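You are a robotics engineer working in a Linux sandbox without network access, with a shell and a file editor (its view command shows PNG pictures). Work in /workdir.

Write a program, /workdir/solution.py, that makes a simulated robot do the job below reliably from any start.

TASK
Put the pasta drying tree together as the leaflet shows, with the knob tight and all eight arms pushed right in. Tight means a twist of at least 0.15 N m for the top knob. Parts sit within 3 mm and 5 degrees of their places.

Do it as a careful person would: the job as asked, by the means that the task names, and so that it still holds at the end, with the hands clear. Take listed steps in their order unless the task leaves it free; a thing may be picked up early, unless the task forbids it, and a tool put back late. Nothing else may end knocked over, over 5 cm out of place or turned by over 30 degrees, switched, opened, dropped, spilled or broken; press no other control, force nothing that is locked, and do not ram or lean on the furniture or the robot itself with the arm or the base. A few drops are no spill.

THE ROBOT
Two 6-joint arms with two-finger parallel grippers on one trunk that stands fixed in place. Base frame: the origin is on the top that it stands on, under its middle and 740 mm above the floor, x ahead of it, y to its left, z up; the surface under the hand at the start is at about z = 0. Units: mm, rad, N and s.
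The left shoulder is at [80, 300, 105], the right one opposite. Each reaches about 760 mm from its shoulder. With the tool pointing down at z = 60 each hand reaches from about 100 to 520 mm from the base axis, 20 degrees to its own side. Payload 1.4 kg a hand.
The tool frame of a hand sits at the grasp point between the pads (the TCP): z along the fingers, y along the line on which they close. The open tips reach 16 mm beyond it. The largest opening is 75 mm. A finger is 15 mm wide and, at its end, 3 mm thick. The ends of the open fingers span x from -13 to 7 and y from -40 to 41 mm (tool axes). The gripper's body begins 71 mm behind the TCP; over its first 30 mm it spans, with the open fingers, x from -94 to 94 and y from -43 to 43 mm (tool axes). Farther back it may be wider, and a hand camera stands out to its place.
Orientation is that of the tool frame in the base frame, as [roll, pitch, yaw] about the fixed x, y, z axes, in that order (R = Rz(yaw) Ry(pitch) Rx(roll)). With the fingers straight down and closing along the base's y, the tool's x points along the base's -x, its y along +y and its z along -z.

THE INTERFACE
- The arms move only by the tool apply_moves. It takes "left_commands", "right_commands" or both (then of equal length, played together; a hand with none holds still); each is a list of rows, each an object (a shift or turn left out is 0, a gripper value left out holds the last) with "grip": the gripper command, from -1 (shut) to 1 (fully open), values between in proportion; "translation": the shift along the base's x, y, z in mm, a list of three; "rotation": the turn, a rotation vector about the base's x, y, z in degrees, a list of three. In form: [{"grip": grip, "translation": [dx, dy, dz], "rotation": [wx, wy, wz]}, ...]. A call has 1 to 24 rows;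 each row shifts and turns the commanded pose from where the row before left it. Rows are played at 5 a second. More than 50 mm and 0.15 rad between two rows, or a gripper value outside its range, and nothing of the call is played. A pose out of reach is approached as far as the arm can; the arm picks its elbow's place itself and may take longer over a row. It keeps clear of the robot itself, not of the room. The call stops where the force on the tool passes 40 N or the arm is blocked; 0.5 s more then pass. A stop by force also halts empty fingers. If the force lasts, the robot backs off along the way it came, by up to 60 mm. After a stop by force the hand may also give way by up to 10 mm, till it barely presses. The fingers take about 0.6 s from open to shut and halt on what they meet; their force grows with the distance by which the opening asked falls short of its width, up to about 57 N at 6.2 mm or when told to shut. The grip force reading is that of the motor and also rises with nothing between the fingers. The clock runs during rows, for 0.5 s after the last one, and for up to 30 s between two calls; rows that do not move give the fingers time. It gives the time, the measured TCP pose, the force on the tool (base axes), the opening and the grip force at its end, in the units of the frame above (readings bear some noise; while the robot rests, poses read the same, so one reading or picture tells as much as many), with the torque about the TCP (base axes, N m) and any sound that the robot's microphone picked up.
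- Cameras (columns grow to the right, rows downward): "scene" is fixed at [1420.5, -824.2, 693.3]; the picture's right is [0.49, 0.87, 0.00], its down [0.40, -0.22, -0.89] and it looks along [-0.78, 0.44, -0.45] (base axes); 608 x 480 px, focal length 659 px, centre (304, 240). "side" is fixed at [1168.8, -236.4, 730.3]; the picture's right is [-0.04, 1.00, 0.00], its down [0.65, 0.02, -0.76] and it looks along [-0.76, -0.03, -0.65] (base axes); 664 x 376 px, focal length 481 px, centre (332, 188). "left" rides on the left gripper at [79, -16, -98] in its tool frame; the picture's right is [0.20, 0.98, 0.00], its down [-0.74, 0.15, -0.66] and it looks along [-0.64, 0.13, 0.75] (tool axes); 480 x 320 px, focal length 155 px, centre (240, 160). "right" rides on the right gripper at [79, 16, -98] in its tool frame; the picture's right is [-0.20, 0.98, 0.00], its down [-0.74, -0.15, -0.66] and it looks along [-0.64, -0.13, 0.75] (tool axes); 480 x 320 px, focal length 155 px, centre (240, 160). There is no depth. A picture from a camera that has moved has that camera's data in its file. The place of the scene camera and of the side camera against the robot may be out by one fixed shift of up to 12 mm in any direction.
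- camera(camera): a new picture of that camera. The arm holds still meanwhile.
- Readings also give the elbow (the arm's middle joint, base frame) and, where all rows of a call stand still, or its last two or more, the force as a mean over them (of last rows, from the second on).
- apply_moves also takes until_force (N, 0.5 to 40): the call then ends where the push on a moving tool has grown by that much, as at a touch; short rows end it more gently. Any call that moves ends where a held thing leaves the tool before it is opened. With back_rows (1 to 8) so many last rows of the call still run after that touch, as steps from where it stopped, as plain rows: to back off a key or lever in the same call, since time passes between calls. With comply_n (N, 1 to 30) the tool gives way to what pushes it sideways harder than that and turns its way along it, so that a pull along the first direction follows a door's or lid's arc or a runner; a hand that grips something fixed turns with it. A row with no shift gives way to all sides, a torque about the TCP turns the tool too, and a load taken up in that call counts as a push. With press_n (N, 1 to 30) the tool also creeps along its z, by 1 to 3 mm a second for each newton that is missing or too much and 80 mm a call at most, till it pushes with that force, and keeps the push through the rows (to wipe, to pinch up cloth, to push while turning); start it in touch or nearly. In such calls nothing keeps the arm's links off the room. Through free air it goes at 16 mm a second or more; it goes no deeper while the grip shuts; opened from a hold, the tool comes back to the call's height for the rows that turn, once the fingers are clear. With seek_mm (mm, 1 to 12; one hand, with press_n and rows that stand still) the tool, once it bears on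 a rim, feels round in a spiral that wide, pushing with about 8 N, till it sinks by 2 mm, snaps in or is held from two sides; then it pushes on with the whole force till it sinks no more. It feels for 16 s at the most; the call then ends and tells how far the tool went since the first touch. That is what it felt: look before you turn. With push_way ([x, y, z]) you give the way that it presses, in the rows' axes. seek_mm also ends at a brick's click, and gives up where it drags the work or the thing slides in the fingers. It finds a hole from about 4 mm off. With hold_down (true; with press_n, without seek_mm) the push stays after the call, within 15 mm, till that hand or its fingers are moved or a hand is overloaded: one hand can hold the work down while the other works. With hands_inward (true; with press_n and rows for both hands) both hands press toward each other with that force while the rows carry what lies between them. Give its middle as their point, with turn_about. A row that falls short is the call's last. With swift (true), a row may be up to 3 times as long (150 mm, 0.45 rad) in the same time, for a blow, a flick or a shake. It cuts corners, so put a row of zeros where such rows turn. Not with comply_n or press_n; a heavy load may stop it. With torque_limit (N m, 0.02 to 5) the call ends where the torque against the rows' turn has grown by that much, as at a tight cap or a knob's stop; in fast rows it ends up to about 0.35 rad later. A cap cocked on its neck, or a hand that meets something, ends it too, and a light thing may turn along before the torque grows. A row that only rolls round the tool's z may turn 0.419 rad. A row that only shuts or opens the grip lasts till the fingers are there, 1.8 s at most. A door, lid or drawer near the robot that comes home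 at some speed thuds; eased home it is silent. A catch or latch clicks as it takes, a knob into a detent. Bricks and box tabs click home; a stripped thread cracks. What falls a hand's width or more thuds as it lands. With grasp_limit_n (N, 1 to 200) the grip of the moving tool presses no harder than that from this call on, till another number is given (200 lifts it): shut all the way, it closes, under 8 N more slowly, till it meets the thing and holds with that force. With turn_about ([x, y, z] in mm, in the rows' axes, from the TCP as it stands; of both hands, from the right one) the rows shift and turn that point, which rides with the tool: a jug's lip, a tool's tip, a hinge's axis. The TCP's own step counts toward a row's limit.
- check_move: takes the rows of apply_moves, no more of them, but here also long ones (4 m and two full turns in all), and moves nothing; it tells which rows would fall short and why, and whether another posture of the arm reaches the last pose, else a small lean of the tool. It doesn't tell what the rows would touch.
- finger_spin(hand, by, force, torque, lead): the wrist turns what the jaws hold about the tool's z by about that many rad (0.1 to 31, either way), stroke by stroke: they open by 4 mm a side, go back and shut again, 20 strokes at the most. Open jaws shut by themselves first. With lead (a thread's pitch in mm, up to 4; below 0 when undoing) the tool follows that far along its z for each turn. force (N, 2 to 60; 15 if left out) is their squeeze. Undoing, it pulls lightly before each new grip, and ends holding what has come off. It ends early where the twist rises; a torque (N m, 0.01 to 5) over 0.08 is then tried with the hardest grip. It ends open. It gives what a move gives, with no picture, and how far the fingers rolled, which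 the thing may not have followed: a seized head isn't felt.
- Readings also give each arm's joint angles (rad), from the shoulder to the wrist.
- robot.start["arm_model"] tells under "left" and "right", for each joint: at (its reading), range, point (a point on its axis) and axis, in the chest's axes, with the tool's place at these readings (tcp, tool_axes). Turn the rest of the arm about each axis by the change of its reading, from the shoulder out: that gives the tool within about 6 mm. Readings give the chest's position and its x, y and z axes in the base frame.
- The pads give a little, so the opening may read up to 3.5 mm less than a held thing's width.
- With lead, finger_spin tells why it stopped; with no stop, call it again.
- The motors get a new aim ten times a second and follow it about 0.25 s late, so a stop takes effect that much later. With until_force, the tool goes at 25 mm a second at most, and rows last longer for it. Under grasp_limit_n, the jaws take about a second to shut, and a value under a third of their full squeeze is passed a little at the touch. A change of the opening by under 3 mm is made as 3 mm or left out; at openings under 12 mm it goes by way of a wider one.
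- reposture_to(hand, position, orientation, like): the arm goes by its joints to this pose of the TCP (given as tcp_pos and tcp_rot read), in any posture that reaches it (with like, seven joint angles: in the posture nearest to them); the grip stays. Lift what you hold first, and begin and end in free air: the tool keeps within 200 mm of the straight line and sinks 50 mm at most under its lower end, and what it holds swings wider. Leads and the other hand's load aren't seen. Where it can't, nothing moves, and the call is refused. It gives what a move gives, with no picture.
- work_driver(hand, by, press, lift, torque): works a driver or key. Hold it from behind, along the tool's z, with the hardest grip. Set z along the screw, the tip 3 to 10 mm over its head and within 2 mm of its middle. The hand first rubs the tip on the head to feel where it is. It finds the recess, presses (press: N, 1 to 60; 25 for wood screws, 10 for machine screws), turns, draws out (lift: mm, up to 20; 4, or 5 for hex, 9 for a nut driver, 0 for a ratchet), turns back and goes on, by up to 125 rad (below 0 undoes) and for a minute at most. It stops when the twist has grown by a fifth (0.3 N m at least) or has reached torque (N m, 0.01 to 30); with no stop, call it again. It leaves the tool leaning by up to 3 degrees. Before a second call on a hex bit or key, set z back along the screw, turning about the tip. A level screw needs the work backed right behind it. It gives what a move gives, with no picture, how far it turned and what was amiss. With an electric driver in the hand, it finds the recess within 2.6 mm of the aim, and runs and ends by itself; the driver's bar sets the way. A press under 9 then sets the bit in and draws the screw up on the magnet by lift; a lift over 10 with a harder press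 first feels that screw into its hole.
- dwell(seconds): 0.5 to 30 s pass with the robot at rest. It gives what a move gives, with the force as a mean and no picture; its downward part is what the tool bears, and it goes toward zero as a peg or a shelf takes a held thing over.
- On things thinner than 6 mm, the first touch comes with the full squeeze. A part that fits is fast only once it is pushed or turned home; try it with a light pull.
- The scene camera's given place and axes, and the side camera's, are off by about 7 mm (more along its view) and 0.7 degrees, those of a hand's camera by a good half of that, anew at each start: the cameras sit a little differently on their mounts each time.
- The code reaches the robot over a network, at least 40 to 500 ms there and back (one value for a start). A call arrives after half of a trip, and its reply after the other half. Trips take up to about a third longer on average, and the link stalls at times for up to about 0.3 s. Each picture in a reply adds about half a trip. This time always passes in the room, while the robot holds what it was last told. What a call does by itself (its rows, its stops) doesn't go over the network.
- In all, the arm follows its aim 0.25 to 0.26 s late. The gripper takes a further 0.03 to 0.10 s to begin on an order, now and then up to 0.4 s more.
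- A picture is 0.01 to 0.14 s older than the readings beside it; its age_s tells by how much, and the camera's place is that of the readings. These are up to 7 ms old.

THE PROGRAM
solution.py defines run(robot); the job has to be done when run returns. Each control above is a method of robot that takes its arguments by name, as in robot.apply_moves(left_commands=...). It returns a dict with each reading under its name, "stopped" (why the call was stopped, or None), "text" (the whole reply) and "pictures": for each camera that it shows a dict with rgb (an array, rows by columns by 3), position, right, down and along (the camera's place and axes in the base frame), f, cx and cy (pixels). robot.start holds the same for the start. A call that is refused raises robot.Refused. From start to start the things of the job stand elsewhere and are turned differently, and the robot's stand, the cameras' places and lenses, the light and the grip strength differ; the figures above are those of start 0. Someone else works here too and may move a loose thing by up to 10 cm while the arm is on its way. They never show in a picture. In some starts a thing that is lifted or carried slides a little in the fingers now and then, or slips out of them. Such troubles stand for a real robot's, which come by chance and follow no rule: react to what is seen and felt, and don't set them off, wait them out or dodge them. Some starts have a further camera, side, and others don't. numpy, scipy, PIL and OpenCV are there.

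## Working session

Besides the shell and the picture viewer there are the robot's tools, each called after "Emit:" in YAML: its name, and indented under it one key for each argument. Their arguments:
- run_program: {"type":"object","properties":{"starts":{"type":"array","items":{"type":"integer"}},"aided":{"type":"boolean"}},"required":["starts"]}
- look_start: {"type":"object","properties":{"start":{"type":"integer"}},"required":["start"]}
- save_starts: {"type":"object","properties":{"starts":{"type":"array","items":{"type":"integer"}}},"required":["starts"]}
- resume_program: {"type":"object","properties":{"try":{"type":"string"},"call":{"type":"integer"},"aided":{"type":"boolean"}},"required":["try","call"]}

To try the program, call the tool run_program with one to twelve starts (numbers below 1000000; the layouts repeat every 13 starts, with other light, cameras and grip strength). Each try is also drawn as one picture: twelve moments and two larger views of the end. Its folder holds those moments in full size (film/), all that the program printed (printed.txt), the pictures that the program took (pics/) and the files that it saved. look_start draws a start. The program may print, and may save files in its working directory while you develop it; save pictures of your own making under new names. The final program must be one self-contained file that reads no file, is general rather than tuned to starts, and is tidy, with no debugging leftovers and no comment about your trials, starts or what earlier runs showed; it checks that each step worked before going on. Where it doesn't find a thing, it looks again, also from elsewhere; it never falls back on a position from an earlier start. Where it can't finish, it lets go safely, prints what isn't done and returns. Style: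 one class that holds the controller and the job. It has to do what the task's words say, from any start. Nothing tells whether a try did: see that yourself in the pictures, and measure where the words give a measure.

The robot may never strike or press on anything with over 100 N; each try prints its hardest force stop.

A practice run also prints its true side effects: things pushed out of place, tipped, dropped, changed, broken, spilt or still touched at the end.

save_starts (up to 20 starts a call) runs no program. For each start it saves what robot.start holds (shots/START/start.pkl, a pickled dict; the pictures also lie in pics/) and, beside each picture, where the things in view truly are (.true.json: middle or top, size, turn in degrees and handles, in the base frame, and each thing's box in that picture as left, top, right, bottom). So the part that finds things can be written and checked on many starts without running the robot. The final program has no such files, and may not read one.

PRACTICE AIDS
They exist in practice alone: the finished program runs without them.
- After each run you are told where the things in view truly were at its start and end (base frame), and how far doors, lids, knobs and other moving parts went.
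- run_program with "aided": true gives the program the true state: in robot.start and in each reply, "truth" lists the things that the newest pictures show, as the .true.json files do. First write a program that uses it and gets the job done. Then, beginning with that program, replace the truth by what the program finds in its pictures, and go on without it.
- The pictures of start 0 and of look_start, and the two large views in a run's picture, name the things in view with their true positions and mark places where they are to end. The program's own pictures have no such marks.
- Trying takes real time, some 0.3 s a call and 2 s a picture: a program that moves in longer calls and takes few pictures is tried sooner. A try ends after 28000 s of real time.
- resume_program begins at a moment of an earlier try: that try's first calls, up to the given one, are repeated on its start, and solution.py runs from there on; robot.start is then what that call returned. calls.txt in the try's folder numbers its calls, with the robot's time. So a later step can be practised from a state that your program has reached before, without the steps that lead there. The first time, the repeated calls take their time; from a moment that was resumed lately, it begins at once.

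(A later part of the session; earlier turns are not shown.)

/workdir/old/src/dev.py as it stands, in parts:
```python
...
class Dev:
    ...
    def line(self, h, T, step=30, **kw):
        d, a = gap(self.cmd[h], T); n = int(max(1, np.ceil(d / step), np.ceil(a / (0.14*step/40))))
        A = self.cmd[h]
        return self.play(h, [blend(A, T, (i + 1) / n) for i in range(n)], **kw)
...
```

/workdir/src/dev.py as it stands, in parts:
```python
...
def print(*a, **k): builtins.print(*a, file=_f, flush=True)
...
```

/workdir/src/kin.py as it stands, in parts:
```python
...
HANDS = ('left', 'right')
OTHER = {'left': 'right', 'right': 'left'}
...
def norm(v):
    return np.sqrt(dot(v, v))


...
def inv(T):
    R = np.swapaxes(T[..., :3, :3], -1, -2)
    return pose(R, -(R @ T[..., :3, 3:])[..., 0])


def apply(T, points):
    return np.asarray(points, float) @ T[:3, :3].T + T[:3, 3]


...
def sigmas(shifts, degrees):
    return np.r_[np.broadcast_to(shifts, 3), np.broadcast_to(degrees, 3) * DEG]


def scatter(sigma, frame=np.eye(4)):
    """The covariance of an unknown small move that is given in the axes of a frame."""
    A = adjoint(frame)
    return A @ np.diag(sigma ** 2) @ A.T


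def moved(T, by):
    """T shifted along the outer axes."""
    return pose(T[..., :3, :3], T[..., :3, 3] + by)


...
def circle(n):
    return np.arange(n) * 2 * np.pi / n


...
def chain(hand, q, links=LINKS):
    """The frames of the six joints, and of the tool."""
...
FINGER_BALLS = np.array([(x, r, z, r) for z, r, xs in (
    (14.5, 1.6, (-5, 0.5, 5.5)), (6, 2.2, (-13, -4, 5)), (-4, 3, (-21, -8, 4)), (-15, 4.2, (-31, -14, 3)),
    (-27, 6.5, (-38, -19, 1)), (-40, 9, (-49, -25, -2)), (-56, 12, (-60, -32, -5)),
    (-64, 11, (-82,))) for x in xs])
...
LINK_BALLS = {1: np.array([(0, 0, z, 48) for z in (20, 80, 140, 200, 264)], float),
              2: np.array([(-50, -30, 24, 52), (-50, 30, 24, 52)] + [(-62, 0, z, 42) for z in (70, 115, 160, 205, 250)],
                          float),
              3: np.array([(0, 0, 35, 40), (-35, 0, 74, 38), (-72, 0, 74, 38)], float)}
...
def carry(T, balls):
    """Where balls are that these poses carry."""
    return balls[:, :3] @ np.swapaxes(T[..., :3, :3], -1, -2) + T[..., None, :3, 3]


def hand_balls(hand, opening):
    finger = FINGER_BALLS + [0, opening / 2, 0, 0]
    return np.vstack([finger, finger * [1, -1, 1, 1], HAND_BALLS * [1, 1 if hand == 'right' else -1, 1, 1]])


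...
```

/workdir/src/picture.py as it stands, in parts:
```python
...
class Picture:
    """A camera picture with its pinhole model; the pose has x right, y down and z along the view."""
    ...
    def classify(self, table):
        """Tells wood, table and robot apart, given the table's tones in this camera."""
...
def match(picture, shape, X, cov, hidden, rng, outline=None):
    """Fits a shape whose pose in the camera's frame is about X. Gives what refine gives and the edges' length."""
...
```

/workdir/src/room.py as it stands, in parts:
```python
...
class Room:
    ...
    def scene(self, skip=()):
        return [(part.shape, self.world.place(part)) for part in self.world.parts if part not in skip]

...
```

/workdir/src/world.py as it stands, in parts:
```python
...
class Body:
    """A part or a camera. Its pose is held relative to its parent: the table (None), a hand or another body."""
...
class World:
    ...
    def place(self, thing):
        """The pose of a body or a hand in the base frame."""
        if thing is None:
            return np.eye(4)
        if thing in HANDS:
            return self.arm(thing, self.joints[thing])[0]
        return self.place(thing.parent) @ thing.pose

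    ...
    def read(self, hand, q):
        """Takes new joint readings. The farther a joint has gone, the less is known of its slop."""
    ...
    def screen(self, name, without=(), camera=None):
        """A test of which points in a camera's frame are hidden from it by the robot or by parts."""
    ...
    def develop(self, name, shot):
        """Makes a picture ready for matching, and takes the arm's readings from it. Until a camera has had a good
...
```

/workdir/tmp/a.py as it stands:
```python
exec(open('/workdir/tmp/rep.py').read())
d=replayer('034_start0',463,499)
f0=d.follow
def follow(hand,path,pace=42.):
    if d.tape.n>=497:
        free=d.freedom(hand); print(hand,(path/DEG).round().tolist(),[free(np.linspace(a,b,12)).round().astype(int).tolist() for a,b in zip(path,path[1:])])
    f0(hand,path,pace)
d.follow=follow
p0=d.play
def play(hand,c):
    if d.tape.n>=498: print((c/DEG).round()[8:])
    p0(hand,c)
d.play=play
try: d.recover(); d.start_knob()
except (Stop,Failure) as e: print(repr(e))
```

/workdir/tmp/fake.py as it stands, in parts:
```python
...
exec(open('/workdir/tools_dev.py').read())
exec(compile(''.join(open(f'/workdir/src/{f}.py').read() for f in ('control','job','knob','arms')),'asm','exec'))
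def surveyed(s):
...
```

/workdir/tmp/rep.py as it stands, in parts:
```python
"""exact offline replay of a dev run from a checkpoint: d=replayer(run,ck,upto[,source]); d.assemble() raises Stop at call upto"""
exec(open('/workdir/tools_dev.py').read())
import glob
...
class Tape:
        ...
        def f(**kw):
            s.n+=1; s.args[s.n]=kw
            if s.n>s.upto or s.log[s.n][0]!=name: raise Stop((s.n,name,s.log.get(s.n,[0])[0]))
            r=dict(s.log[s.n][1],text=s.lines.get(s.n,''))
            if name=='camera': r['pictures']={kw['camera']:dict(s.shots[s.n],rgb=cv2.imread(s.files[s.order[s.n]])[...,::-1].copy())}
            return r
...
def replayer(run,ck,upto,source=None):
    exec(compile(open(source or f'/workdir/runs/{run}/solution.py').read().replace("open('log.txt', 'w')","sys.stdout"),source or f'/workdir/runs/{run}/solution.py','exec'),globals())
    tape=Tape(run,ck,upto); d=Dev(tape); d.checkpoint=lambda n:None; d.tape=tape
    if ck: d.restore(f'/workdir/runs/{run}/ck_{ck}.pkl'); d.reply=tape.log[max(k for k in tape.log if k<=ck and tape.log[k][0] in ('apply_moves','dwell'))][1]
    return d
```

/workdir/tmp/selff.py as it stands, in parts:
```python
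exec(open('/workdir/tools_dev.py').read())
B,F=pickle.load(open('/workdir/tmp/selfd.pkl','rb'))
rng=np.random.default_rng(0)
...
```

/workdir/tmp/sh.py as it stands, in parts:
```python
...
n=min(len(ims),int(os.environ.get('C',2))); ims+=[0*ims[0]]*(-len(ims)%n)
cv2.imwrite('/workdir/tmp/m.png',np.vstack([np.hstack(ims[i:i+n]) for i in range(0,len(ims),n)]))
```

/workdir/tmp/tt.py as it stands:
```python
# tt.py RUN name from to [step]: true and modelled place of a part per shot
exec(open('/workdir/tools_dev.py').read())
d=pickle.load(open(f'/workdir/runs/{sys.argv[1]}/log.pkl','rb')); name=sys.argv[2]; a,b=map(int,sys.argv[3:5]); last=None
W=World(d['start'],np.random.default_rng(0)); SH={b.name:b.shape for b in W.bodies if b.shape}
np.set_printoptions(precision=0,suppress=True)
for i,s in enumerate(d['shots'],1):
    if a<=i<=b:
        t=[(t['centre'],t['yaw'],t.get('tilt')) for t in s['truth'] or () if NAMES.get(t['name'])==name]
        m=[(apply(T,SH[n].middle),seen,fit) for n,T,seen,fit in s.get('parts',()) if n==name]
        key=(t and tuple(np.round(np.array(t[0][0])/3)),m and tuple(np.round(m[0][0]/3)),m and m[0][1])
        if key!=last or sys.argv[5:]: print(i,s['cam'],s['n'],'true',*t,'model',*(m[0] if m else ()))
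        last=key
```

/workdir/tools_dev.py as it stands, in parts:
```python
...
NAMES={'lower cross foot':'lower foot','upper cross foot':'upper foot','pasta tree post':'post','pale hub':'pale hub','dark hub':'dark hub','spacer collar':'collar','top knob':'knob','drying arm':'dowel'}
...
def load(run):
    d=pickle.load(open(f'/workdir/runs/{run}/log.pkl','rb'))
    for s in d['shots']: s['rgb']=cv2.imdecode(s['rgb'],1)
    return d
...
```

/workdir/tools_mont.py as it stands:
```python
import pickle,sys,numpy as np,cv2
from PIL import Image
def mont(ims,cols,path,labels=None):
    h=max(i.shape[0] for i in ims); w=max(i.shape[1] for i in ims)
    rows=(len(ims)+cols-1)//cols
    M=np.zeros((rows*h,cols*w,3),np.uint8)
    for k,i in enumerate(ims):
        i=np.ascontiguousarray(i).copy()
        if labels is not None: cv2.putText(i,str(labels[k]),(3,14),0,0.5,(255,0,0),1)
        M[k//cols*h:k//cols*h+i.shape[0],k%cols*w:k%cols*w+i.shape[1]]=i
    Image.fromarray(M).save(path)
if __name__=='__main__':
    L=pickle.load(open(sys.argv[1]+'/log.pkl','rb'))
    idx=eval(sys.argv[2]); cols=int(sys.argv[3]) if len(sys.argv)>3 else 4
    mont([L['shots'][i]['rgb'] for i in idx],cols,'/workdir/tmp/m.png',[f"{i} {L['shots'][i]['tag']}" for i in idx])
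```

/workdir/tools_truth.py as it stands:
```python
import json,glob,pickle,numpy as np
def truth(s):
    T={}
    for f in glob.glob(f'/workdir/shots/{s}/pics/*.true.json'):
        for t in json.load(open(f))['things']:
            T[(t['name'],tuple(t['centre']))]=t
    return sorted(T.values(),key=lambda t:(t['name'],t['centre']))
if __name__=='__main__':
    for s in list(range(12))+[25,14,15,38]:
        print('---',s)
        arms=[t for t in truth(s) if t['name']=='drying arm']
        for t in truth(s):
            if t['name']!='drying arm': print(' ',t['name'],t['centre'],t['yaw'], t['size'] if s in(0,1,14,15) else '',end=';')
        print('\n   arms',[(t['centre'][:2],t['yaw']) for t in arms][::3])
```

```bash
cd /workdir; cat > tmp/selfe.py <<'E'
exec(open('/workdir/tools_dev.py').read())
B,F=pickle.load(open('/workdir/tmp/selfd.pkl','rb'))
rows=[]
for fi,zs,zr in ((2,(-30,10,50,100,150,200,250),0),(1,(0,50,100,150,200,250,290),0),(3,(-30,0,30,60,90,120,150),0)):
  pts=[]
  for hand in HANDS:
    S=[(b[1],b[2]) for b in B if b[0]==hand]+[f[1:] for f in F if f[0]==hand]
    q=np.array([s[0] for s in S]); qo=np.array([s[1] for s in S])
    for h,a,b_ in ((hand,q,qo),(OTHER[hand],qo,q)):
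        b=np.vstack([hand_balls(h,75)[:2*len(FINGER_BALLS)]]); fo=chain(OTHER[h],b_); fr=chain(h,a)
        for fr_,b in ((fr[6],b),(fr[6],hand_balls(h,75)[[-1,-6,-7,-8]]-[0,0,0,6]),(fr[3],LINK_BALLS[3]-[0,0,0,8])):
            c=carry(inv(fo[fi])@fr_,b).reshape(-1,3); r=np.tile(b[:,3],len(q)); k=(np.abs(c[:,:2]).max(1)<190)
            pts.append(np.c_[c[k],r[k]])
  p=np.unique(np.vstack(pts).round(),axis=0); ims=[]
  for z in zs:
    im=np.zeros((260,260),np.uint8)
    for x,y,zz,r in p[np.abs(p[:,2]-z)<np.maximum(p[:,3],5)]: cv2.circle(im,(int(x+160),int(y+130)),max(1,int(np.sqrt(max(r*r-(zz-z)**2,0)))),255,-1)
    im=cv2.cvtColor(im,8)
    for x in range(-150,110,50): cv2.line(im,(x+160,0),(x+160,260),(0,0,255) if x else (255,0,0),1)
    for y in range(-100,130,50): cv2.line(im,(0,y+130),(260,y+130),(0,0,255) if y else (255,0,0),1)
    for x,y,zz,r in LINK_BALLS[fi]:
        if abs(zz-z)<r: cv2.circle(im,(int(x+160),int(y+130)),int(np.sqrt(r*r-(zz-z)**2)),(0,200,0),1)
    cv2.putText(im,'f%d z%d'%(fi,z),(5,20),0,.7,(0,160,255),2); ims.append(im)
  rows.append(np.hstack(ims))
cv2.imwrite('/workdir/tmp/m.png',np.vstack(rows))
E
time ./py tmp/selfe.py
```

```text
real	0m12.650s
user	0m11.574s
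sys	0m0.628s
```

View /workdir/tmp/m.png

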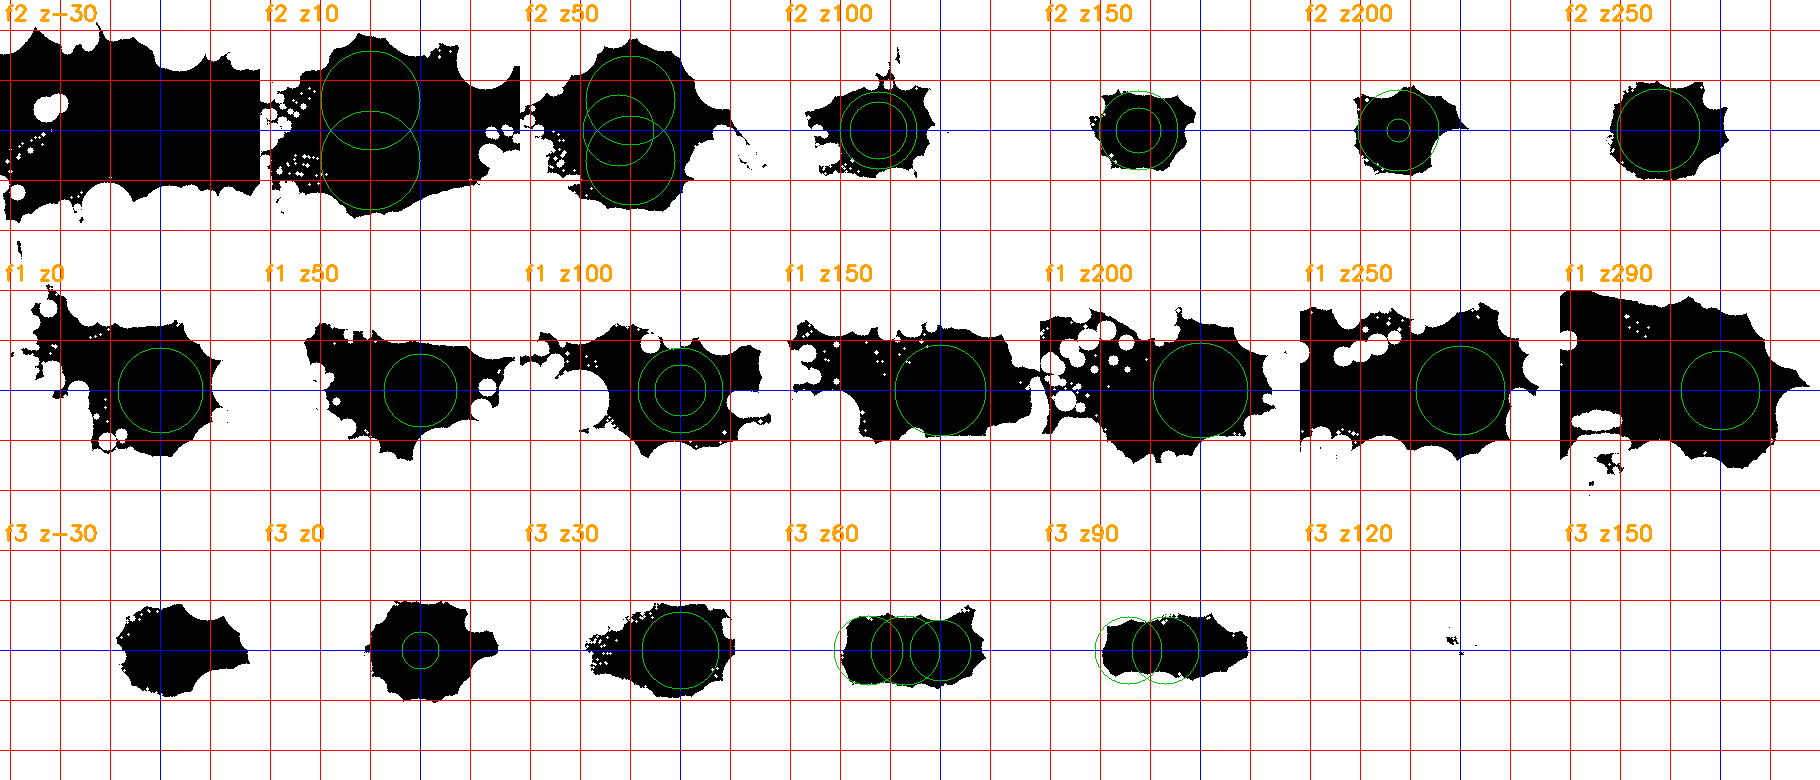

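```bash
cd /workdir; cat >> tmp/a.py <<'E'
open('/workdir/solution.py','w').write('''ROWS=%r
def run(robot):
    for a,b in ((0,11),(11,13),(13,15),(15,17),(17,19),(19,21),(21,24)):
        r=robot.apply_moves(left_commands=ROWS[a:b]+[{}]*2)
        print(b,r['left_tcp_pos'],r['left_joint angles'],r['left_elbow'],r['left_ft_force'],r['stopped'],[l for l in r['text'].split('\\n') if 'lean' in l])
        if b in (13,17,24) or r['stopped']:
            robot.camera(camera='scene'); robot.camera(camera='side')
        if r['stopped']: break
'''%d.tape.args[499]['left_commands'])
E
./py tmp/a.py | tail -1 | cut -c1-50; head -c 300 solution.py
```

```text
Failure('a move was cut short (stopped in row 24 (
ROWS=[{'translation': [10.636139849385131, -7.379105316399944, 1.0374142145822702], 'rotation': [-0.6031275252696805, -0.6132716968725401, -1.8422270785498964]}, {'translation': [8.50327864961281, -11.613232706112228, 1.5593283494277443], 'rotation': [-0.6643075617197354, -0.6908130736670881, -2.592
```

Emit:
resume_program:
  try: "034_start0"
  call: 498

```text
start 0: the program ran to its end; ended at 877 s after 13 calls; force stops 0; side effects: tree hub2 is still touched; picture: runs/036_start0/film.png
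truly, at the start (base frame, mm): lower cross foot middle [310.0, -325.0, 15.0], turned 78.0 degrees; upper cross foot middle [256.0, -39.0, 15.0], turned -86.0 degrees; pasta tree post middle [519.0, -335.0, 14.0], turned 142.0 degrees; pale hub middle [407.0, -185.0, 13.0], turned -136.0 degrees; drying arm middle [671.0, -428.0, 18.0], turned 138.0 degrees; drying arm middle [647.0, -406.0, 18.0], turned 138.0 degrees; drying arm middle [624.0, -384.0, 18.0], turned 138.0 degrees; drying arm middle [600.0, -363.0, 18.0], turned 138.0 degrees; dark hub middle [547.0, -530.0, 13.0], turned -1.0 degrees; drying arm middle [153.0, 82.0, 18.0], turned 144.0 degrees; drying arm middle [128.0, 101.0, 18.0], turned 144.0 degrees; drying arm middle [102.0, 120.0, 18.0], turned 144.0 degrees; drying arm middle [76.0, 139.0, 18.0], turned 144.0 degrees; spacer collar middle [185.0, -179.0, 15.0], turned -51.0 degrees; top knob middle [19.0, 167.0, 18.0], turned -118.0 degrees; leaflet middle [426.0, -649.0, 133.0], turned 134.0 degrees
truly, at the end (base frame, mm): lower cross foot middle [352.0, 56.0, 15.0], turned -66.0 degrees; upper cross foot middle [352.0, 56.0, 15.0], turned -156.0 degrees; pasta tree post middle [354.0, 57.0, 152.0], turned 24.0 degrees; pale hub middle [355.0, 57.0, 223.0], turned -154.0 degrees; drying arm middle [671.0, -428.0, 18.0], turned 138.0 degrees; drying arm middle [647.0, -406.0, 18.0], turned 138.0 degrees; drying arm middle [624.0, -384.0, 18.0], turned 138.0 degrees; drying arm middle [600.0, -363.0, 18.0], turned 138.0 degrees; dark hub middle [356.0, 58.0, 279.0], turned 159.0 degrees; drying arm middle [153.0, 82.0, 18.0], turned 144.0 degrees; drying arm middle [128.0, 101.0, 18.0], turned 144.0 degrees; drying arm middle [102.0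, 120.0, 18.0], turned 144.0 degrees; drying arm middle [76.0, 139.0, 18.0], turned 144.0 degrees; spacer collar middle [354.0, 58.0, 251.0], turned 30.0 degrees; top knob middle [326.0, -234.0, 18.0], turned -124.0 degrees; dowel rest middle [115.0, 110.0, 8.0], turned -126.0 degrees
11 [390.1, -8.5, 333.6] [0.583, 0.187, 0.0, 1.086, 0.89, 1.108, 0.047] [117.9, 262.1, 364.3] [-4.4, 2.2, -4.7] None []
13 [344.6, -83.2, 321.8] [0.737, 0.267, 0.0, 1.073, 0.806, 0.995, 0.052] [126.0, 240.0, 360.3] [-4.1, 3.3, -4.7] None []
15 [310.0, -131.5, 304.0] [0.841, 0.337, 0.0, 1.072, 0.737, 0.93, 0.042] [131.0, 220.1, 354.1] [-0.6, 0.9, -0.1] None []
17 [312.7, -152.4, 259.2] [0.871, 0.415, 0.0, 1.103, 0.695, 0.927, -0.058] [141.9, 203.1, 347.0] [1.3, -1.7, 2.5] None []
19 [323.3, -163.4, 204.4] [0.883, 0.492, 0.0, 1.159, 0.641, 0.944, -0.188] [152.0, 187.9, 338.0] [-0.4, 2.1, 0.6] None []
21 [331.5, -171.7, 152.0] [0.894, 0.572, 0.0, 1.197, 0.597, 0.958, -0.325] [161.9, 173.2, 327.0] [-0.2, 1.7, 1.3] None []
24 [338.4, -177.4, 64.2] [0.909, 0.71, 0.0, 1.257, 0.522, 0.984, -0.534] [177.8, 148.1, 304.9] [0.5, 0.6, 1.6] None []
```

```bash
cd /workdir; ls runs/036_start0/pics | tail -8; python3 -c "
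import cv2,glob,numpy as np
f=sorted(glob.glob('runs/036_start0/pics/*side.png'))[-1]; g=sorted(glob.glob('runs/036_start0/pics/*scene.png'))[-1]
a=cv2.imread(f)[0:260,250:620]; b=cv2.imread(g)[0:260,238:608]
cv2.imwrite('tmp/m.png',cv2.resize(np.hstack([a,b]),None,fx=2,fy=2,interpolation=cv2.INTER_CUBIC))"
```

```text
556_scene.json
556_scene.png
557_side.json
557_side.png
561_scene.json
561_scene.png
562_side.json
562_side.png
```

View /workdir/tmp/m.png

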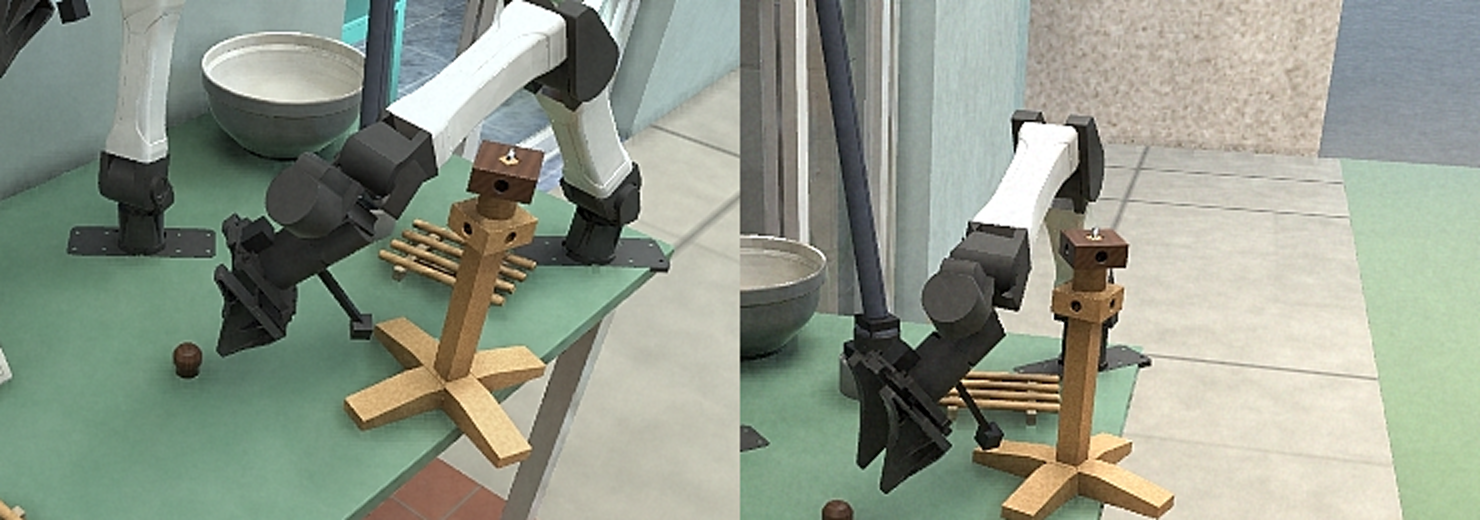

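```bash
cd /workdir; cp bak/src_034/../../runs/034_start0/solution.py solution.py; for s in 7 8 9 10 11; do N=40 W=150 ./sm 034 $s | grep -v "check_move\|stops so far: [0-9].\]"; done
```

```text
=== 034_start7 END wall 617 robot 516 cpu 52
fit the pale hub 1 :: [119 #46 t=244] FAILURE the pale hub isn't where it was
fit the pale hub 2 :: [123 #47 t=254] event scene found pale hub 0.98 False [ 602.3 -191.81 13. ]
fit the pale hub 2 :: [161 #66 t=331] FAILURE the pale hub doesn't go right down
fit the collar 1 :: [201 #85 t=411] FAILURE the collar isn't where it was
fit the collar 2 :: [207 #87 t=426] event side found collar 1.0 False [ 58.57 -65.79 15. ]
fit the collar 2 :: [215 #92 t=438] FAILURE the collar doesn't show
fit the collar 3 :: [234 #100 t=474] FAILURE the collar isn't where it was
fit the collar 4 :: [239 #101 t=487] event scene found collar 0.93 False [ 61.14 -59.46 15. ]
fit the collar 4 :: [256 #108 t=506] FAILURE the collar isn't where it was
fit the collar 5 :: TypeError: can't multiply sequence by non-int of type 'numpy.bool'
=== 034_start8 END wall 2783 robot 2623 cpu 121
fit the upper foot 1 :: | 74 apply_moves stopped in row 10 (right hand): the held thing left the tool; the commanded pose is now the measured one ['st
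fit the upper foot 1 :: [74 #27 t=142] FAILURE the upper foot slipped out of the fingers
fit the upper foot 2 :: [79 #28 t=158] event scene found upper foot 0.91 False [ 220.57 -113.72 15. ]
fit the knob 1 :: [316 #112 t=614] FAILURE the right arm would come too near the robot
=== 034_start9 END wall 3695 robot 3476 cpu 180
fit the knob 1 :: | 299 apply_moves None ["right hand out of reach, approached as far as the arm can: row 3 (row 3: the arm would meet the robot's bod
fit the knob 1 :: [301 #109 t=542] FAILURE a move was cut short (out of reach)
fit the knob 2 :: [316 #113 t=564] FAILURE there is no free way for the right arm
fit the knob 3 :: | 330 apply_moves None ["right hand out of reach, approached as far as the arm can: row 2 (row 2: the arm would meet the robot's bod
fit the knob 3 :: [333 #118 t=590] FAILURE a move was cut short (out of reach)
fit the knob 4 :: [353 #126 t=626] FAILURE the knob can't be put in its place as it is held
fit the knob 5 :: [423 #160 t=743] FAILURE the knob doesn't go in
push in arm 2 1 :: [694 #221 t=1456] FAILURE the dowel has moved
push in arm 2 2 :: [711 #227 t=1490] FAILURE the dowel has moved
push in arm 4 1 :: [878 #299 t=1819] FAILURE an arm doesn't go in
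push in arm 5 1 :: [944 #327 t=1951] FAILURE there is no free way for the left arm
push in arm 8 1 :: [1144 #398 t=2353] FAILURE there is no free way for the left arm
push in arm 8 2 :: [1159 #402 t=2371] FAILURE there is no free way for the left arm
push in arm 8 3 :: [1166 #404 t=2382] event side found lower foot 0.77 True [ 270.3 -162.17 164.2 ]
push in arm 8 3 :: [1173 #406 t=2385] FAILURE there is no free way for the left arm
push in arm 8 4 :: [1185 #410 t=2392] FAILURE there is no free way for the left arm
=== 034_start10 END wall 1052 robot 924 cpu 82
fit the post 1 :: | 96 apply_moves stopped in row 7 (right hand): the held thing left the tool; the commanded pose is now the measured one ['stopped i
fit the post 1 :: [96 #36 t=208] FAILURE the post slipped out of the fingers
fit the post 2 :: [101 #37 t=223] event scene found post 0.93 False [ 482.97 -301.32 14. ]
fit the collar 1 :: [207 #80 t=460] FAILURE the collar isn't where it was
fit the collar 2 :: [214 #82 t=480] event side found collar 0.95 False [111.92 -5.68 15. ]
fit the collar 2 :: [227 #88 t=507] FAILURE the collar isn't where it was
fit the collar 3 :: [233 #90 t=524] event side found collar 0.95 False [111.88 -5.71 15. ]
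fit the collar 3 :: [246 #96 t=554] FAILURE the collar isn't where it was
fit the collar 4 :: [252 #98 t=571] event side found collar 0.94 False [111.89 -5.7 15. ]
fit the collar 4 :: [264 #101 t=592] FAILURE the right arm would come too near the robot
fit the collar 5 :: [283 #109 t=636] FAILURE the collar isn't where it was
fit the collar 6 :: [289 #111 t=654] event side found collar 0.95 False [111.97 -5.7 15. ]
fit the collar 6 :: [302 #117 t=683] FAILURE the collar isn't where it was
fit the collar 7 :: [308 #119 t=698] event side found collar 0.95 False [112.15 -5.66 15. ]
fit the collar 7 :: [372 #151 t=830] FAILURE the collar doesn't go in
fit the collar 8 :: [427 #180 t=943] FAILURE the collar doesn't go in
fit the collar 8 :: Not done: fit the collar, fit the dark hub, fit the knob, tighten the knob, push in arm 1, push in arm 2, push in arm 3, push in a
=== 034_start11 END wall 930 robot 700 cpu 186
fit the collar 1 :: [156 #56 t=322] FAILURE there is no free way for the left arm
fit the collar 2 :: [173 #61 t=347] FAILURE the left arm would come too near the robot
fit the knob 1 :: | 280 apply_moves None ["right hand out of reach, approached as far as the arm can: row 3 (row 3: the arm would meet the robot's bod
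fit the knob 1 :: [284 #99 t=573] FAILURE a move was cut short (out of reach)
fit the knob 2 :: [291 #103 t=588] FAILURE there is no free way for the right arm
fit the knob 3 :: [298 #107 t=605] FAILURE there is no free way for the right arm
fit the knob 4 :: [305 #111 t=622] FAILURE there is no free way for the right arm
fit the knob 5 :: [313 #115 t=656] FAILURE there is no free way for the right arm
fit the knob 6 :: [320 #119 t=678] FAILURE there is no free way for the right arm
fit the knob 7 :: [327 #123 t=701] FAILURE there is no free way for the right arm
fit the knob 8 :: [335 #127 t=729] FAILURE there is no free way for the right arm
fit the knob 8 :: Not done: fit the knob, tighten the knob, push in arm 1, push in arm 2, push in arm 3, push in arm 4, push in arm 5, push in arm 6, 
```

```bash
cd /workdir; ./py tmp/sh.py 034_start7 44 83 90 98 106 42; ./py tmp/tt.py 034_start7 collar 70 108 | cut -c1-130;  ./py tmp/tt.py 034_start7 'pale hub' 38 48 | cut -c1-130; cp tmp/m.png tmp/m2.png; ./py tmp/sh.py 034_start10 78 86 94 107
```

```text
44 right call 115 upper foot(np.float64(0.86), 122) pale hub(np.float64(0.44), 312)
83 right call 197 collar(np.float64(0.19), 149) knob(np.float64(0.69), 58)
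90 right call 213 lower foot(np.float64(0.8), 231) upper foot(np.float64(0.67), 184) post(np.float64(0.99), 109) collar(np.float64(0.52), 192)
98 right call 230 collar(np.float64(0.34), 175) knob(np.float64(0.64), 59)
106 right call 250 lower foot(np.float64(0.83), 230) upper foot(np.float64(0.74), 168) post(np.float64(0.95), 130) collar(np.float64(0.12), 158)
42 left call 106 lower foot(np.float64(0.71), 593) upper foot(np.float64(0.85), 497) post(np.float64(0.92), 826) pale hub(np.float64(0.9), 146) dark hub(np.float64(0.4), 34)
70 left 168 true ([47.0, -74.0, 15.0], 118.0, 0) model [ 57. -71.  15.] False None
82 right 194 true ([47.0, -74.0, 15.0], 118.0, 0) model [ 57. -71.  15.] True (np.float64(0.74), 186)
83 right 197 true ([47.0, -74.0, 15.0], 118.0, 0) model [ 57. -71.  15.] False (np.float64(0.19), 149)
86 scene 206 true ([47.0, -74.0, 15.0], 118.0, 0) model
87 side 207 true ([47.0, -74.0, 15.0], 118.0, 0) model [ 58. -71.  15.] False None
93 scene 220 true ([47.0, -74.0, 15.0], 118.0, 0) model [ 57. -70.  15.] True (np.float64(0.9), 81)
94 side 221 true ([47.0, -74.0, 15.0], 118.0, 0) model [ 58. -71.  15.] True (np.float64(1.0), 82)
95 right 222 true ([47.0, -74.0, 15.0], 118.0, 0) model [ 58. -71.  15.] False None
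97 right 227 true ([47.0, -74.0, 15.0], 118.0, 0) model [ 57. -71.  15.] True (np.float64(0.82), 188)
98 right 230 true ([47.0, -74.0, 15.0], 118.0, 0) model [ 58. -71.  15.] False (np.float64(0.34), 175)
101 scene 239 true ([47.0, -74.0, 15.0], 118.0, 0) model [ 57. -70.  15.] False None
102 side 240 true ([47.0, -74.0, 15.0], 118.0, 0) model [ 58. -71.  15.] True (np.float64(0.97), 82)
103 right 241 true ([47.0, -74.0, 15.0], 118.0, 0) model [ 58. -71.  15.] False None
105 right 246 true ([47.0, -74.0, 15.0], 118.0, 0) model [ 58. -70.  15.] True (np.float64(0.63), 187)
106 right 250 true ([47.0, -74.0, 15.0], 118.0, 0) model [ 58. -70.  15.] False (np.float64(0.12), 158)
38 left 98 true ([586.0, -190.0, 13.0], 31.0, 0) model [ 599. -192.   13.] True (np.float64(0.93), 146)
39 right 101 true ([586.0, -190.0, 13.0], 31.0, 0) model [ 599. -192.   13.] False None
40 left 102 true ([586.0, -190.0, 13.0], 31.0, 0) model [ 599. -192.   13.] True (np.float64(0.91), 144)
41 right 105 true ([586.0, -190.0, 13.0], 31.0, 0) model [ 599. -192.   13.] False None
42 left 106 true ([586.0, -190.0, 13.0], 31.0, 0) model [ 599. -192.   13.] True (np.float64(0.9), 146)
44 right 115 true ([586.0, -190.0, 13.0], 31.0, 0) model [ 599. -192.   13.] False (np.float64(0.44), 312)
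47 scene 123 true ([586.0, -190.0, 13.0], 31.0, 0) model [ 598. -192.   13.] False None
48 side 124 true ([586.0, -190.0, 13.0], 31.0, 0) model [ 599. -192.   13.] True (np.float64(0.98), 200)
78 right call 202 upper foot(np.float64(0.94), 293) collar(np.float64(0.44), 180) knob(np.float64(0.56), 26)
86 right call 223 upper foot(np.float64(0.71), 348) collar(np.float64(0.37), 153)
94 right call 242 upper foot(np.float64(0.57), 398) collar(np.float64(0.13), 118) knob(np.float64(0.04), 32)
107 right call 279 upper foot(np.float64(0.94), 333) collar(np.float64(0.35), 177) knob(np.float64(0.58), 22)
```

View /workdir/tmp/m2.png

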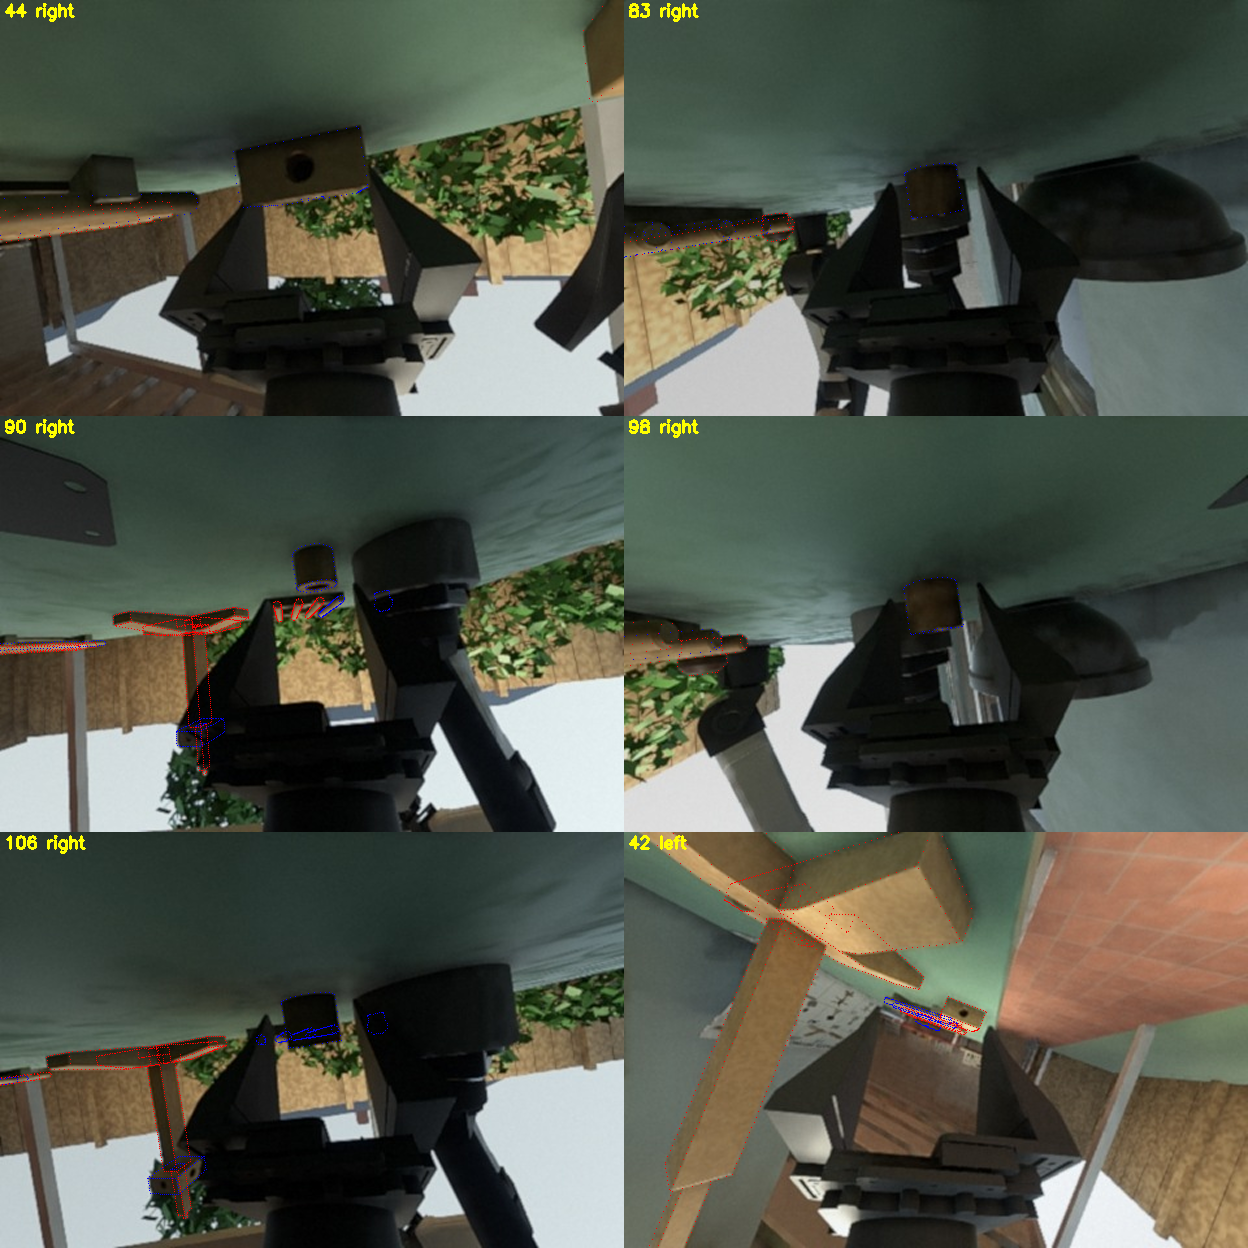

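View /workdir/tmp/m.png

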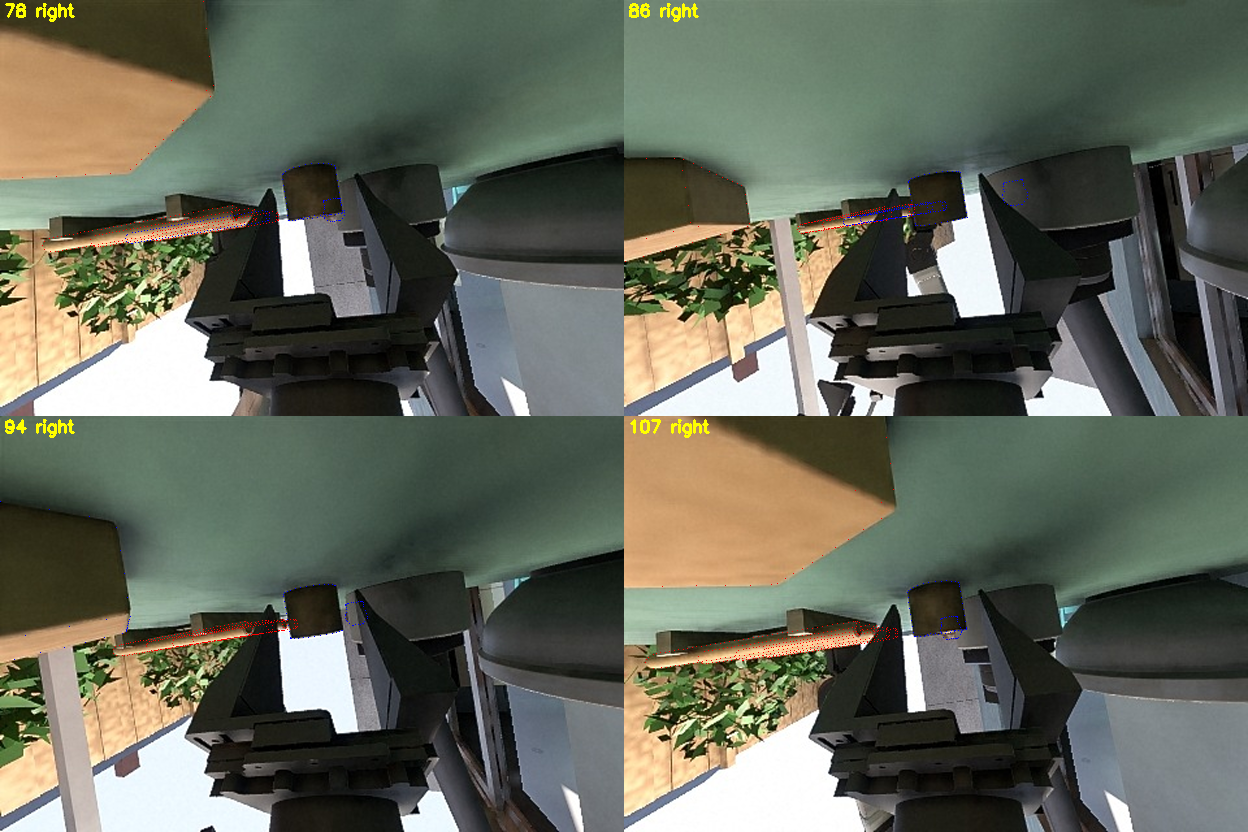

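```bash
cd /workdir; cat > tmp/a.py <<'E'
exec(open('/workdir/tmp/rep.py').read())
def shots(run):
    t=Tape(run,0,0); L=sorted(t.shots); return t,[t.shots[n] for n in L]
for run,ck,pts in (('034_start7',161,((44,(275,160),(275,90)),(83,(935-624,190),(935-624,140)),(106,(310,1020-832),(310,970-832)),(90,(315,565-416),(315,520-416)))),('034_start10',207,((78,(305,190),(305,140)),(94,(305,610-416),(305,560-416))))):
    d=replayer(run,ck,0); t,S=shots(run); print(d.world.table_tones['right'])
    for i,a,b in pts:
        rgb=cv2.imread(t.files[i-1])[...,::-1]; p=Picture(dict(S[i-1],rgb=rgb)); p.classify(d.world.table_tones['right'][1])
        for x,y in (a,b):
            x,y=int(x/1.3),int(y/1.3); print(i,p.image[y-2:y+3,x-2:x+3].mean((0,1)).round(),rgb[y-2:y+3,x-2:x+3].std((0,1)).round(1),(p.tones[y-2:y+3,x-2:x+3].mean((0,1))-d.world.table_tones['right'][1]),{k:round(float(v[y,x]),1) for k,v in p.colours.items()})
E
./py tmp/a.py
```

```text
Traceback (most recent call last):
  File "/workdir/tmp/a.py", line 5, in <module>
    d=replayer(run,ck,0); t,S=shots(run); print(d.world.table_tones['right'])
                              ~~~~~^^^^^
  File "/workdir/tmp/a.py", line 3, in shots
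    t=Tape(run,0,0); L=sorted(t.shots); return t,[t.shots[n] for n in L]
  File "<string>", line 8, in __init__
FileNotFoundError: [Errno 2] No such file or directory: '/workdir/runs/<function run at 0x7fdb1af72de0>/log.pkl'
```

```bash
cd /workdir; sed -i 's/for run,ck,pts/for RUN,ck,pts/; s/replayer(run,ck,0); t,S=shots(run)/replayer(RUN,ck,0); t,S=shots(RUN)/' tmp/a.py; ./py tmp/a.py
```

```text
(20570, array([-0.18, -0.2 ,  4.8 ], dtype=float32))
44 [33. 28. 14.] [1.3 1.2 1.1] [ 0.3  -0.37 -1.33] {'wood': 1.0, 'pale': 0.7, 'dark': 1.0, 'robot': 1.0, 'table': 0.0}
44 [52. 68. 55.] [1.7 1.6 1.3] [-0.08 -0.01 -0.52] {'wood': 0.0, 'pale': 0.0, 'dark': 0.0, 'robot': 1.0, 'table': 0.3}
83 [30. 24. 12.] [1.2 0.9 1.2] [ 0.36 -0.37 -1.46] {'wood': 1.0, 'pale': 0.5, 'dark': 1.0, 'robot': 0.3, 'table': 0.0}
83 [44. 57. 50.] [1.4 2.  1.8] [-0.06  0.07 -0.69] {'wood': 0.0, 'pale': 0.0, 'dark': 0.0, 'robot': 1.0, 'table': 0.5}
106 [11. 11.  5.] [0.8 1.  0.9] [ 0.22 -0.34 -2.11] {'wood': 1.0, 'pale': 0.0, 'dark': 1.0, 'robot': 1.0, 'table': 0.0}
106 [44. 54. 49.] [1.  1.7 1.6] [-0.    0.11 -0.75] {'wood': 0.0, 'pale': 0.0, 'dark': 0.0, 'robot': 1.0, 'table': 0.4}
90 [21. 20.  9.] [1.3 1.2 1.7] [ 0.24 -0.42 -1.64] {'wood': 1.0, 'pale': 0.0, 'dark': 1.0, 'robot': 1.0, 'table': 0.0}
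90 [52. 65. 55.] [1.4 1.2 1.2] [-0.03  0.04 -0.56] {'wood': 0.0, 'pale': 0.0, 'dark': 0.0, 'robot': 1.0, 'table': 1.0}
(19614, array([-0.15, -0.14,  5.12], dtype=float32))
78 [55. 46. 29.] [3.3 3.  2.3] [ 0.31 -0.29 -1.2 ] {'wood': 1.0, 'pale': 1.0, 'dark': 1.0, 'robot': 1.0, 'table': 0.0}
78 [ 87. 109.  96.] [2.  2.2 1.9] [-0.07  0.02 -0.38] {'wood': 0.0, 'pale': 0.0, 'dark': 0.0, 'robot': 1.0, 'table': 1.0}
94 [49. 41. 25.] [2.3 2.3 2.3] [ 0.3  -0.3  -1.31] {'wood': 1.0, 'pale': 0.8, 'dark': 1.0, 'robot': 1.0, 'table': 0.0}
94 [ 85. 104.  94.] [1.7 1.6 2. ] [-0.04  0.05 -0.44] {'wood': 0.0, 'pale': 0.0, 'dark': 0.0, 'robot': 1.0, 'table': 1.0}
```

```bash
cd /workdir; cat > tmp/ev.py <<'E'
"""shares of matches at logged (true) and displaced (false) poses"""
exec(open('/workdir/tmp/rep.py').read())
import re
SRC='/workdir/tmp/cur.py'; open(SRC,'w').write(''.join(open(f'/workdir/src/{f}.py').read() for f in 'kin shapes picture finder world room control job knob arms dev'.split()))
out=[]; RUNS=sys.argv[2:]; every=int(sys.argv[1])
for RUN in RUNS:
    cks=sorted(int(re.findall(r'ck_(\d+)',f)[0]) for f in glob.glob(f'/workdir/runs/{RUN}/ck_*.pkl')); d=replayer(RUN,cks[-1],0,SRC); W=d.world; t=d.tape; r=np.random.default_rng(1)
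    S=[t.shots[n] for n in sorted(t.shots)]; SH={b.name:b.shape for b in W.bodies if b.shape}
    for i,s in enumerate(S):
        bad=any(f and f[0]<.5 and f[1]>100 and n!='dowel' for n,T,seen,f in s.get('parts',()))
        if i<14 or 'parts' not in s or (i%every and not (bad and i%3==0)) or not s['truth']: continue
        name=s['cam']; W.joints=dict(s['joints']); W.opening=dict(s['opening'])
        p=W.develop(name,dict(s,rgb=cv2.imread(t.files[i])[...,::-1].copy())); cam=W.cameras[name]; cam.pose=inv(W.place(cam.parent))@s['camera']
        W.bodies=[]
        for n,T,seen,f in s['parts']: b=Body(n,SH[n],T,None,None); b.found=True; W.bodies.append(b)
        for b in W.bodies:
            if b.name=='rack' or (b.name=='dowel' and r.random()<.7): continue
            c=apply(b.pose,b.shape.middle); tr=[norm(np.array(x['centre'])-c) for x in s['truth'] if NAMES.get(x['name'])==b.name]
            if not tr or min(tr)>18: continue
            hid=W.screen(name,[b]); res=[]
            a=r.uniform(0,6.3)
            for T,cov in ((b.pose,scatter(sigmas(.6,.4))),(moved(b.pose,r.uniform(12,70)*np.array([np.cos(a),np.sin(a),0])),scatter(sigmas(1.5,1)))):
                f=match(p,b.shape,inv(s['camera'])@T,cov,hid,r); res.append(f and (f[1],f[4],*f[5:]))
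            if res[0] and res[0][1]>45: out.append((RUN,i+1,name,b.name,*res))
pickle.dump(out,open('/workdir/tmp/ev.pkl','wb'))
for n in SH:
    o=[x for x in out if x[3]==n]
    if not o: continue
    a=np.array([x[4][0] for x in o]); b=np.array([x[5][0] for x in o if x[5] and x[5][1]>45])
    print('%-11s'%n,len(a),'true <.45: %.3f <.6: %.3f med %.2f'%((a<.45).mean(),(a<=.6).mean(),np.median(a)),'| false >.45: %.3f >.6: %.3f'%((b>.45).mean(),(b>.6).mean()))
print([(x[0][9:],x[1],x[3],round(x[4][0],2),round(x[4][1])) for x in out if x[4][0]<.45 and x[4][1]>120][:40])
E
time ./py tmp/ev.py 8 034_start{0,1,2,4,5,7,8,10,11}
```

```text
lower foot  182 true <.45: 0.000 <.6: 0.005 med 0.95 | false >.45: 0.202 >.6: 0.087
upper foot  178 true <.45: 0.000 <.6: 0.017 med 0.94 | false >.45: 0.204 >.6: 0.090
post        189 true <.45: 0.048 <.6: 0.090 med 0.89 | false >.45: 0.238 >.6: 0.110
pale hub    194 true <.45: 0.015 <.6: 0.036 med 0.90 | false >.45: 0.237 >.6: 0.064
collar      134 true <.45: 0.134 <.6: 0.269 med 0.79 | false >.45: 0.114 >.6: 0.029
dark hub    172 true <.45: 0.012 <.6: 0.035 med 0.89 | false >.45: 0.150 >.6: 0.059
knob        89 true <.45: 0.056 <.6: 0.090 med 0.85 | false >.45: 0.103 >.6: 0.029
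dowel       226 true <.45: 0.013 <.6: 0.058 med 0.90 | false >.45: 0.561 >.6: 0.410
[('0', 118, 'post', 0.38, 192), ('0', 124, 'post', 0.15, 169), ('0', 136, 'post', 0.29, 171), ('0', 153, 'post', 0.15, 172), ('0', 157, 'collar', 0.32, 192), ('0', 211, 'collar', 0.29, 241), ('0', 214, 'collar', 0.42, 139), ('0', 220, 'collar', 0.45, 133), ('0', 297, 'collar', 0.42, 206), ('0', 329, 'knob', 0.08, 147), ('0', 331, 'knob', 0.26, 242), ('0', 337, 'collar', 0.38, 169), ('0', 337, 'knob', 0.26, 204), ('1', 94, 'collar', 0.33, 154), ('5', 297, 'pale hub', 0.43, 425), ('5', 297, 'dowel', 0.34, 224), ('7', 16, 'dark hub', 0.36, 216), ('7', 17, 'dark hub', 0.38, 192), ('7', 65, 'pale hub', 0.16, 140), ('7', 85, 'collar', 0.21, 153), ('7', 100, 'collar', 0.21, 177), ('7', 106, 'collar', 0.04, 153), ('10', 79, 'collar', 0.31, 183), ('10', 88, 'collar', 0.31, 152), ('10', 109, 'collar', 0.37, 177), ('10', 115, 'collar', 0.37, 144)]
real	0m55.861s
user	0m54.610s
sys	0m0.913s
```

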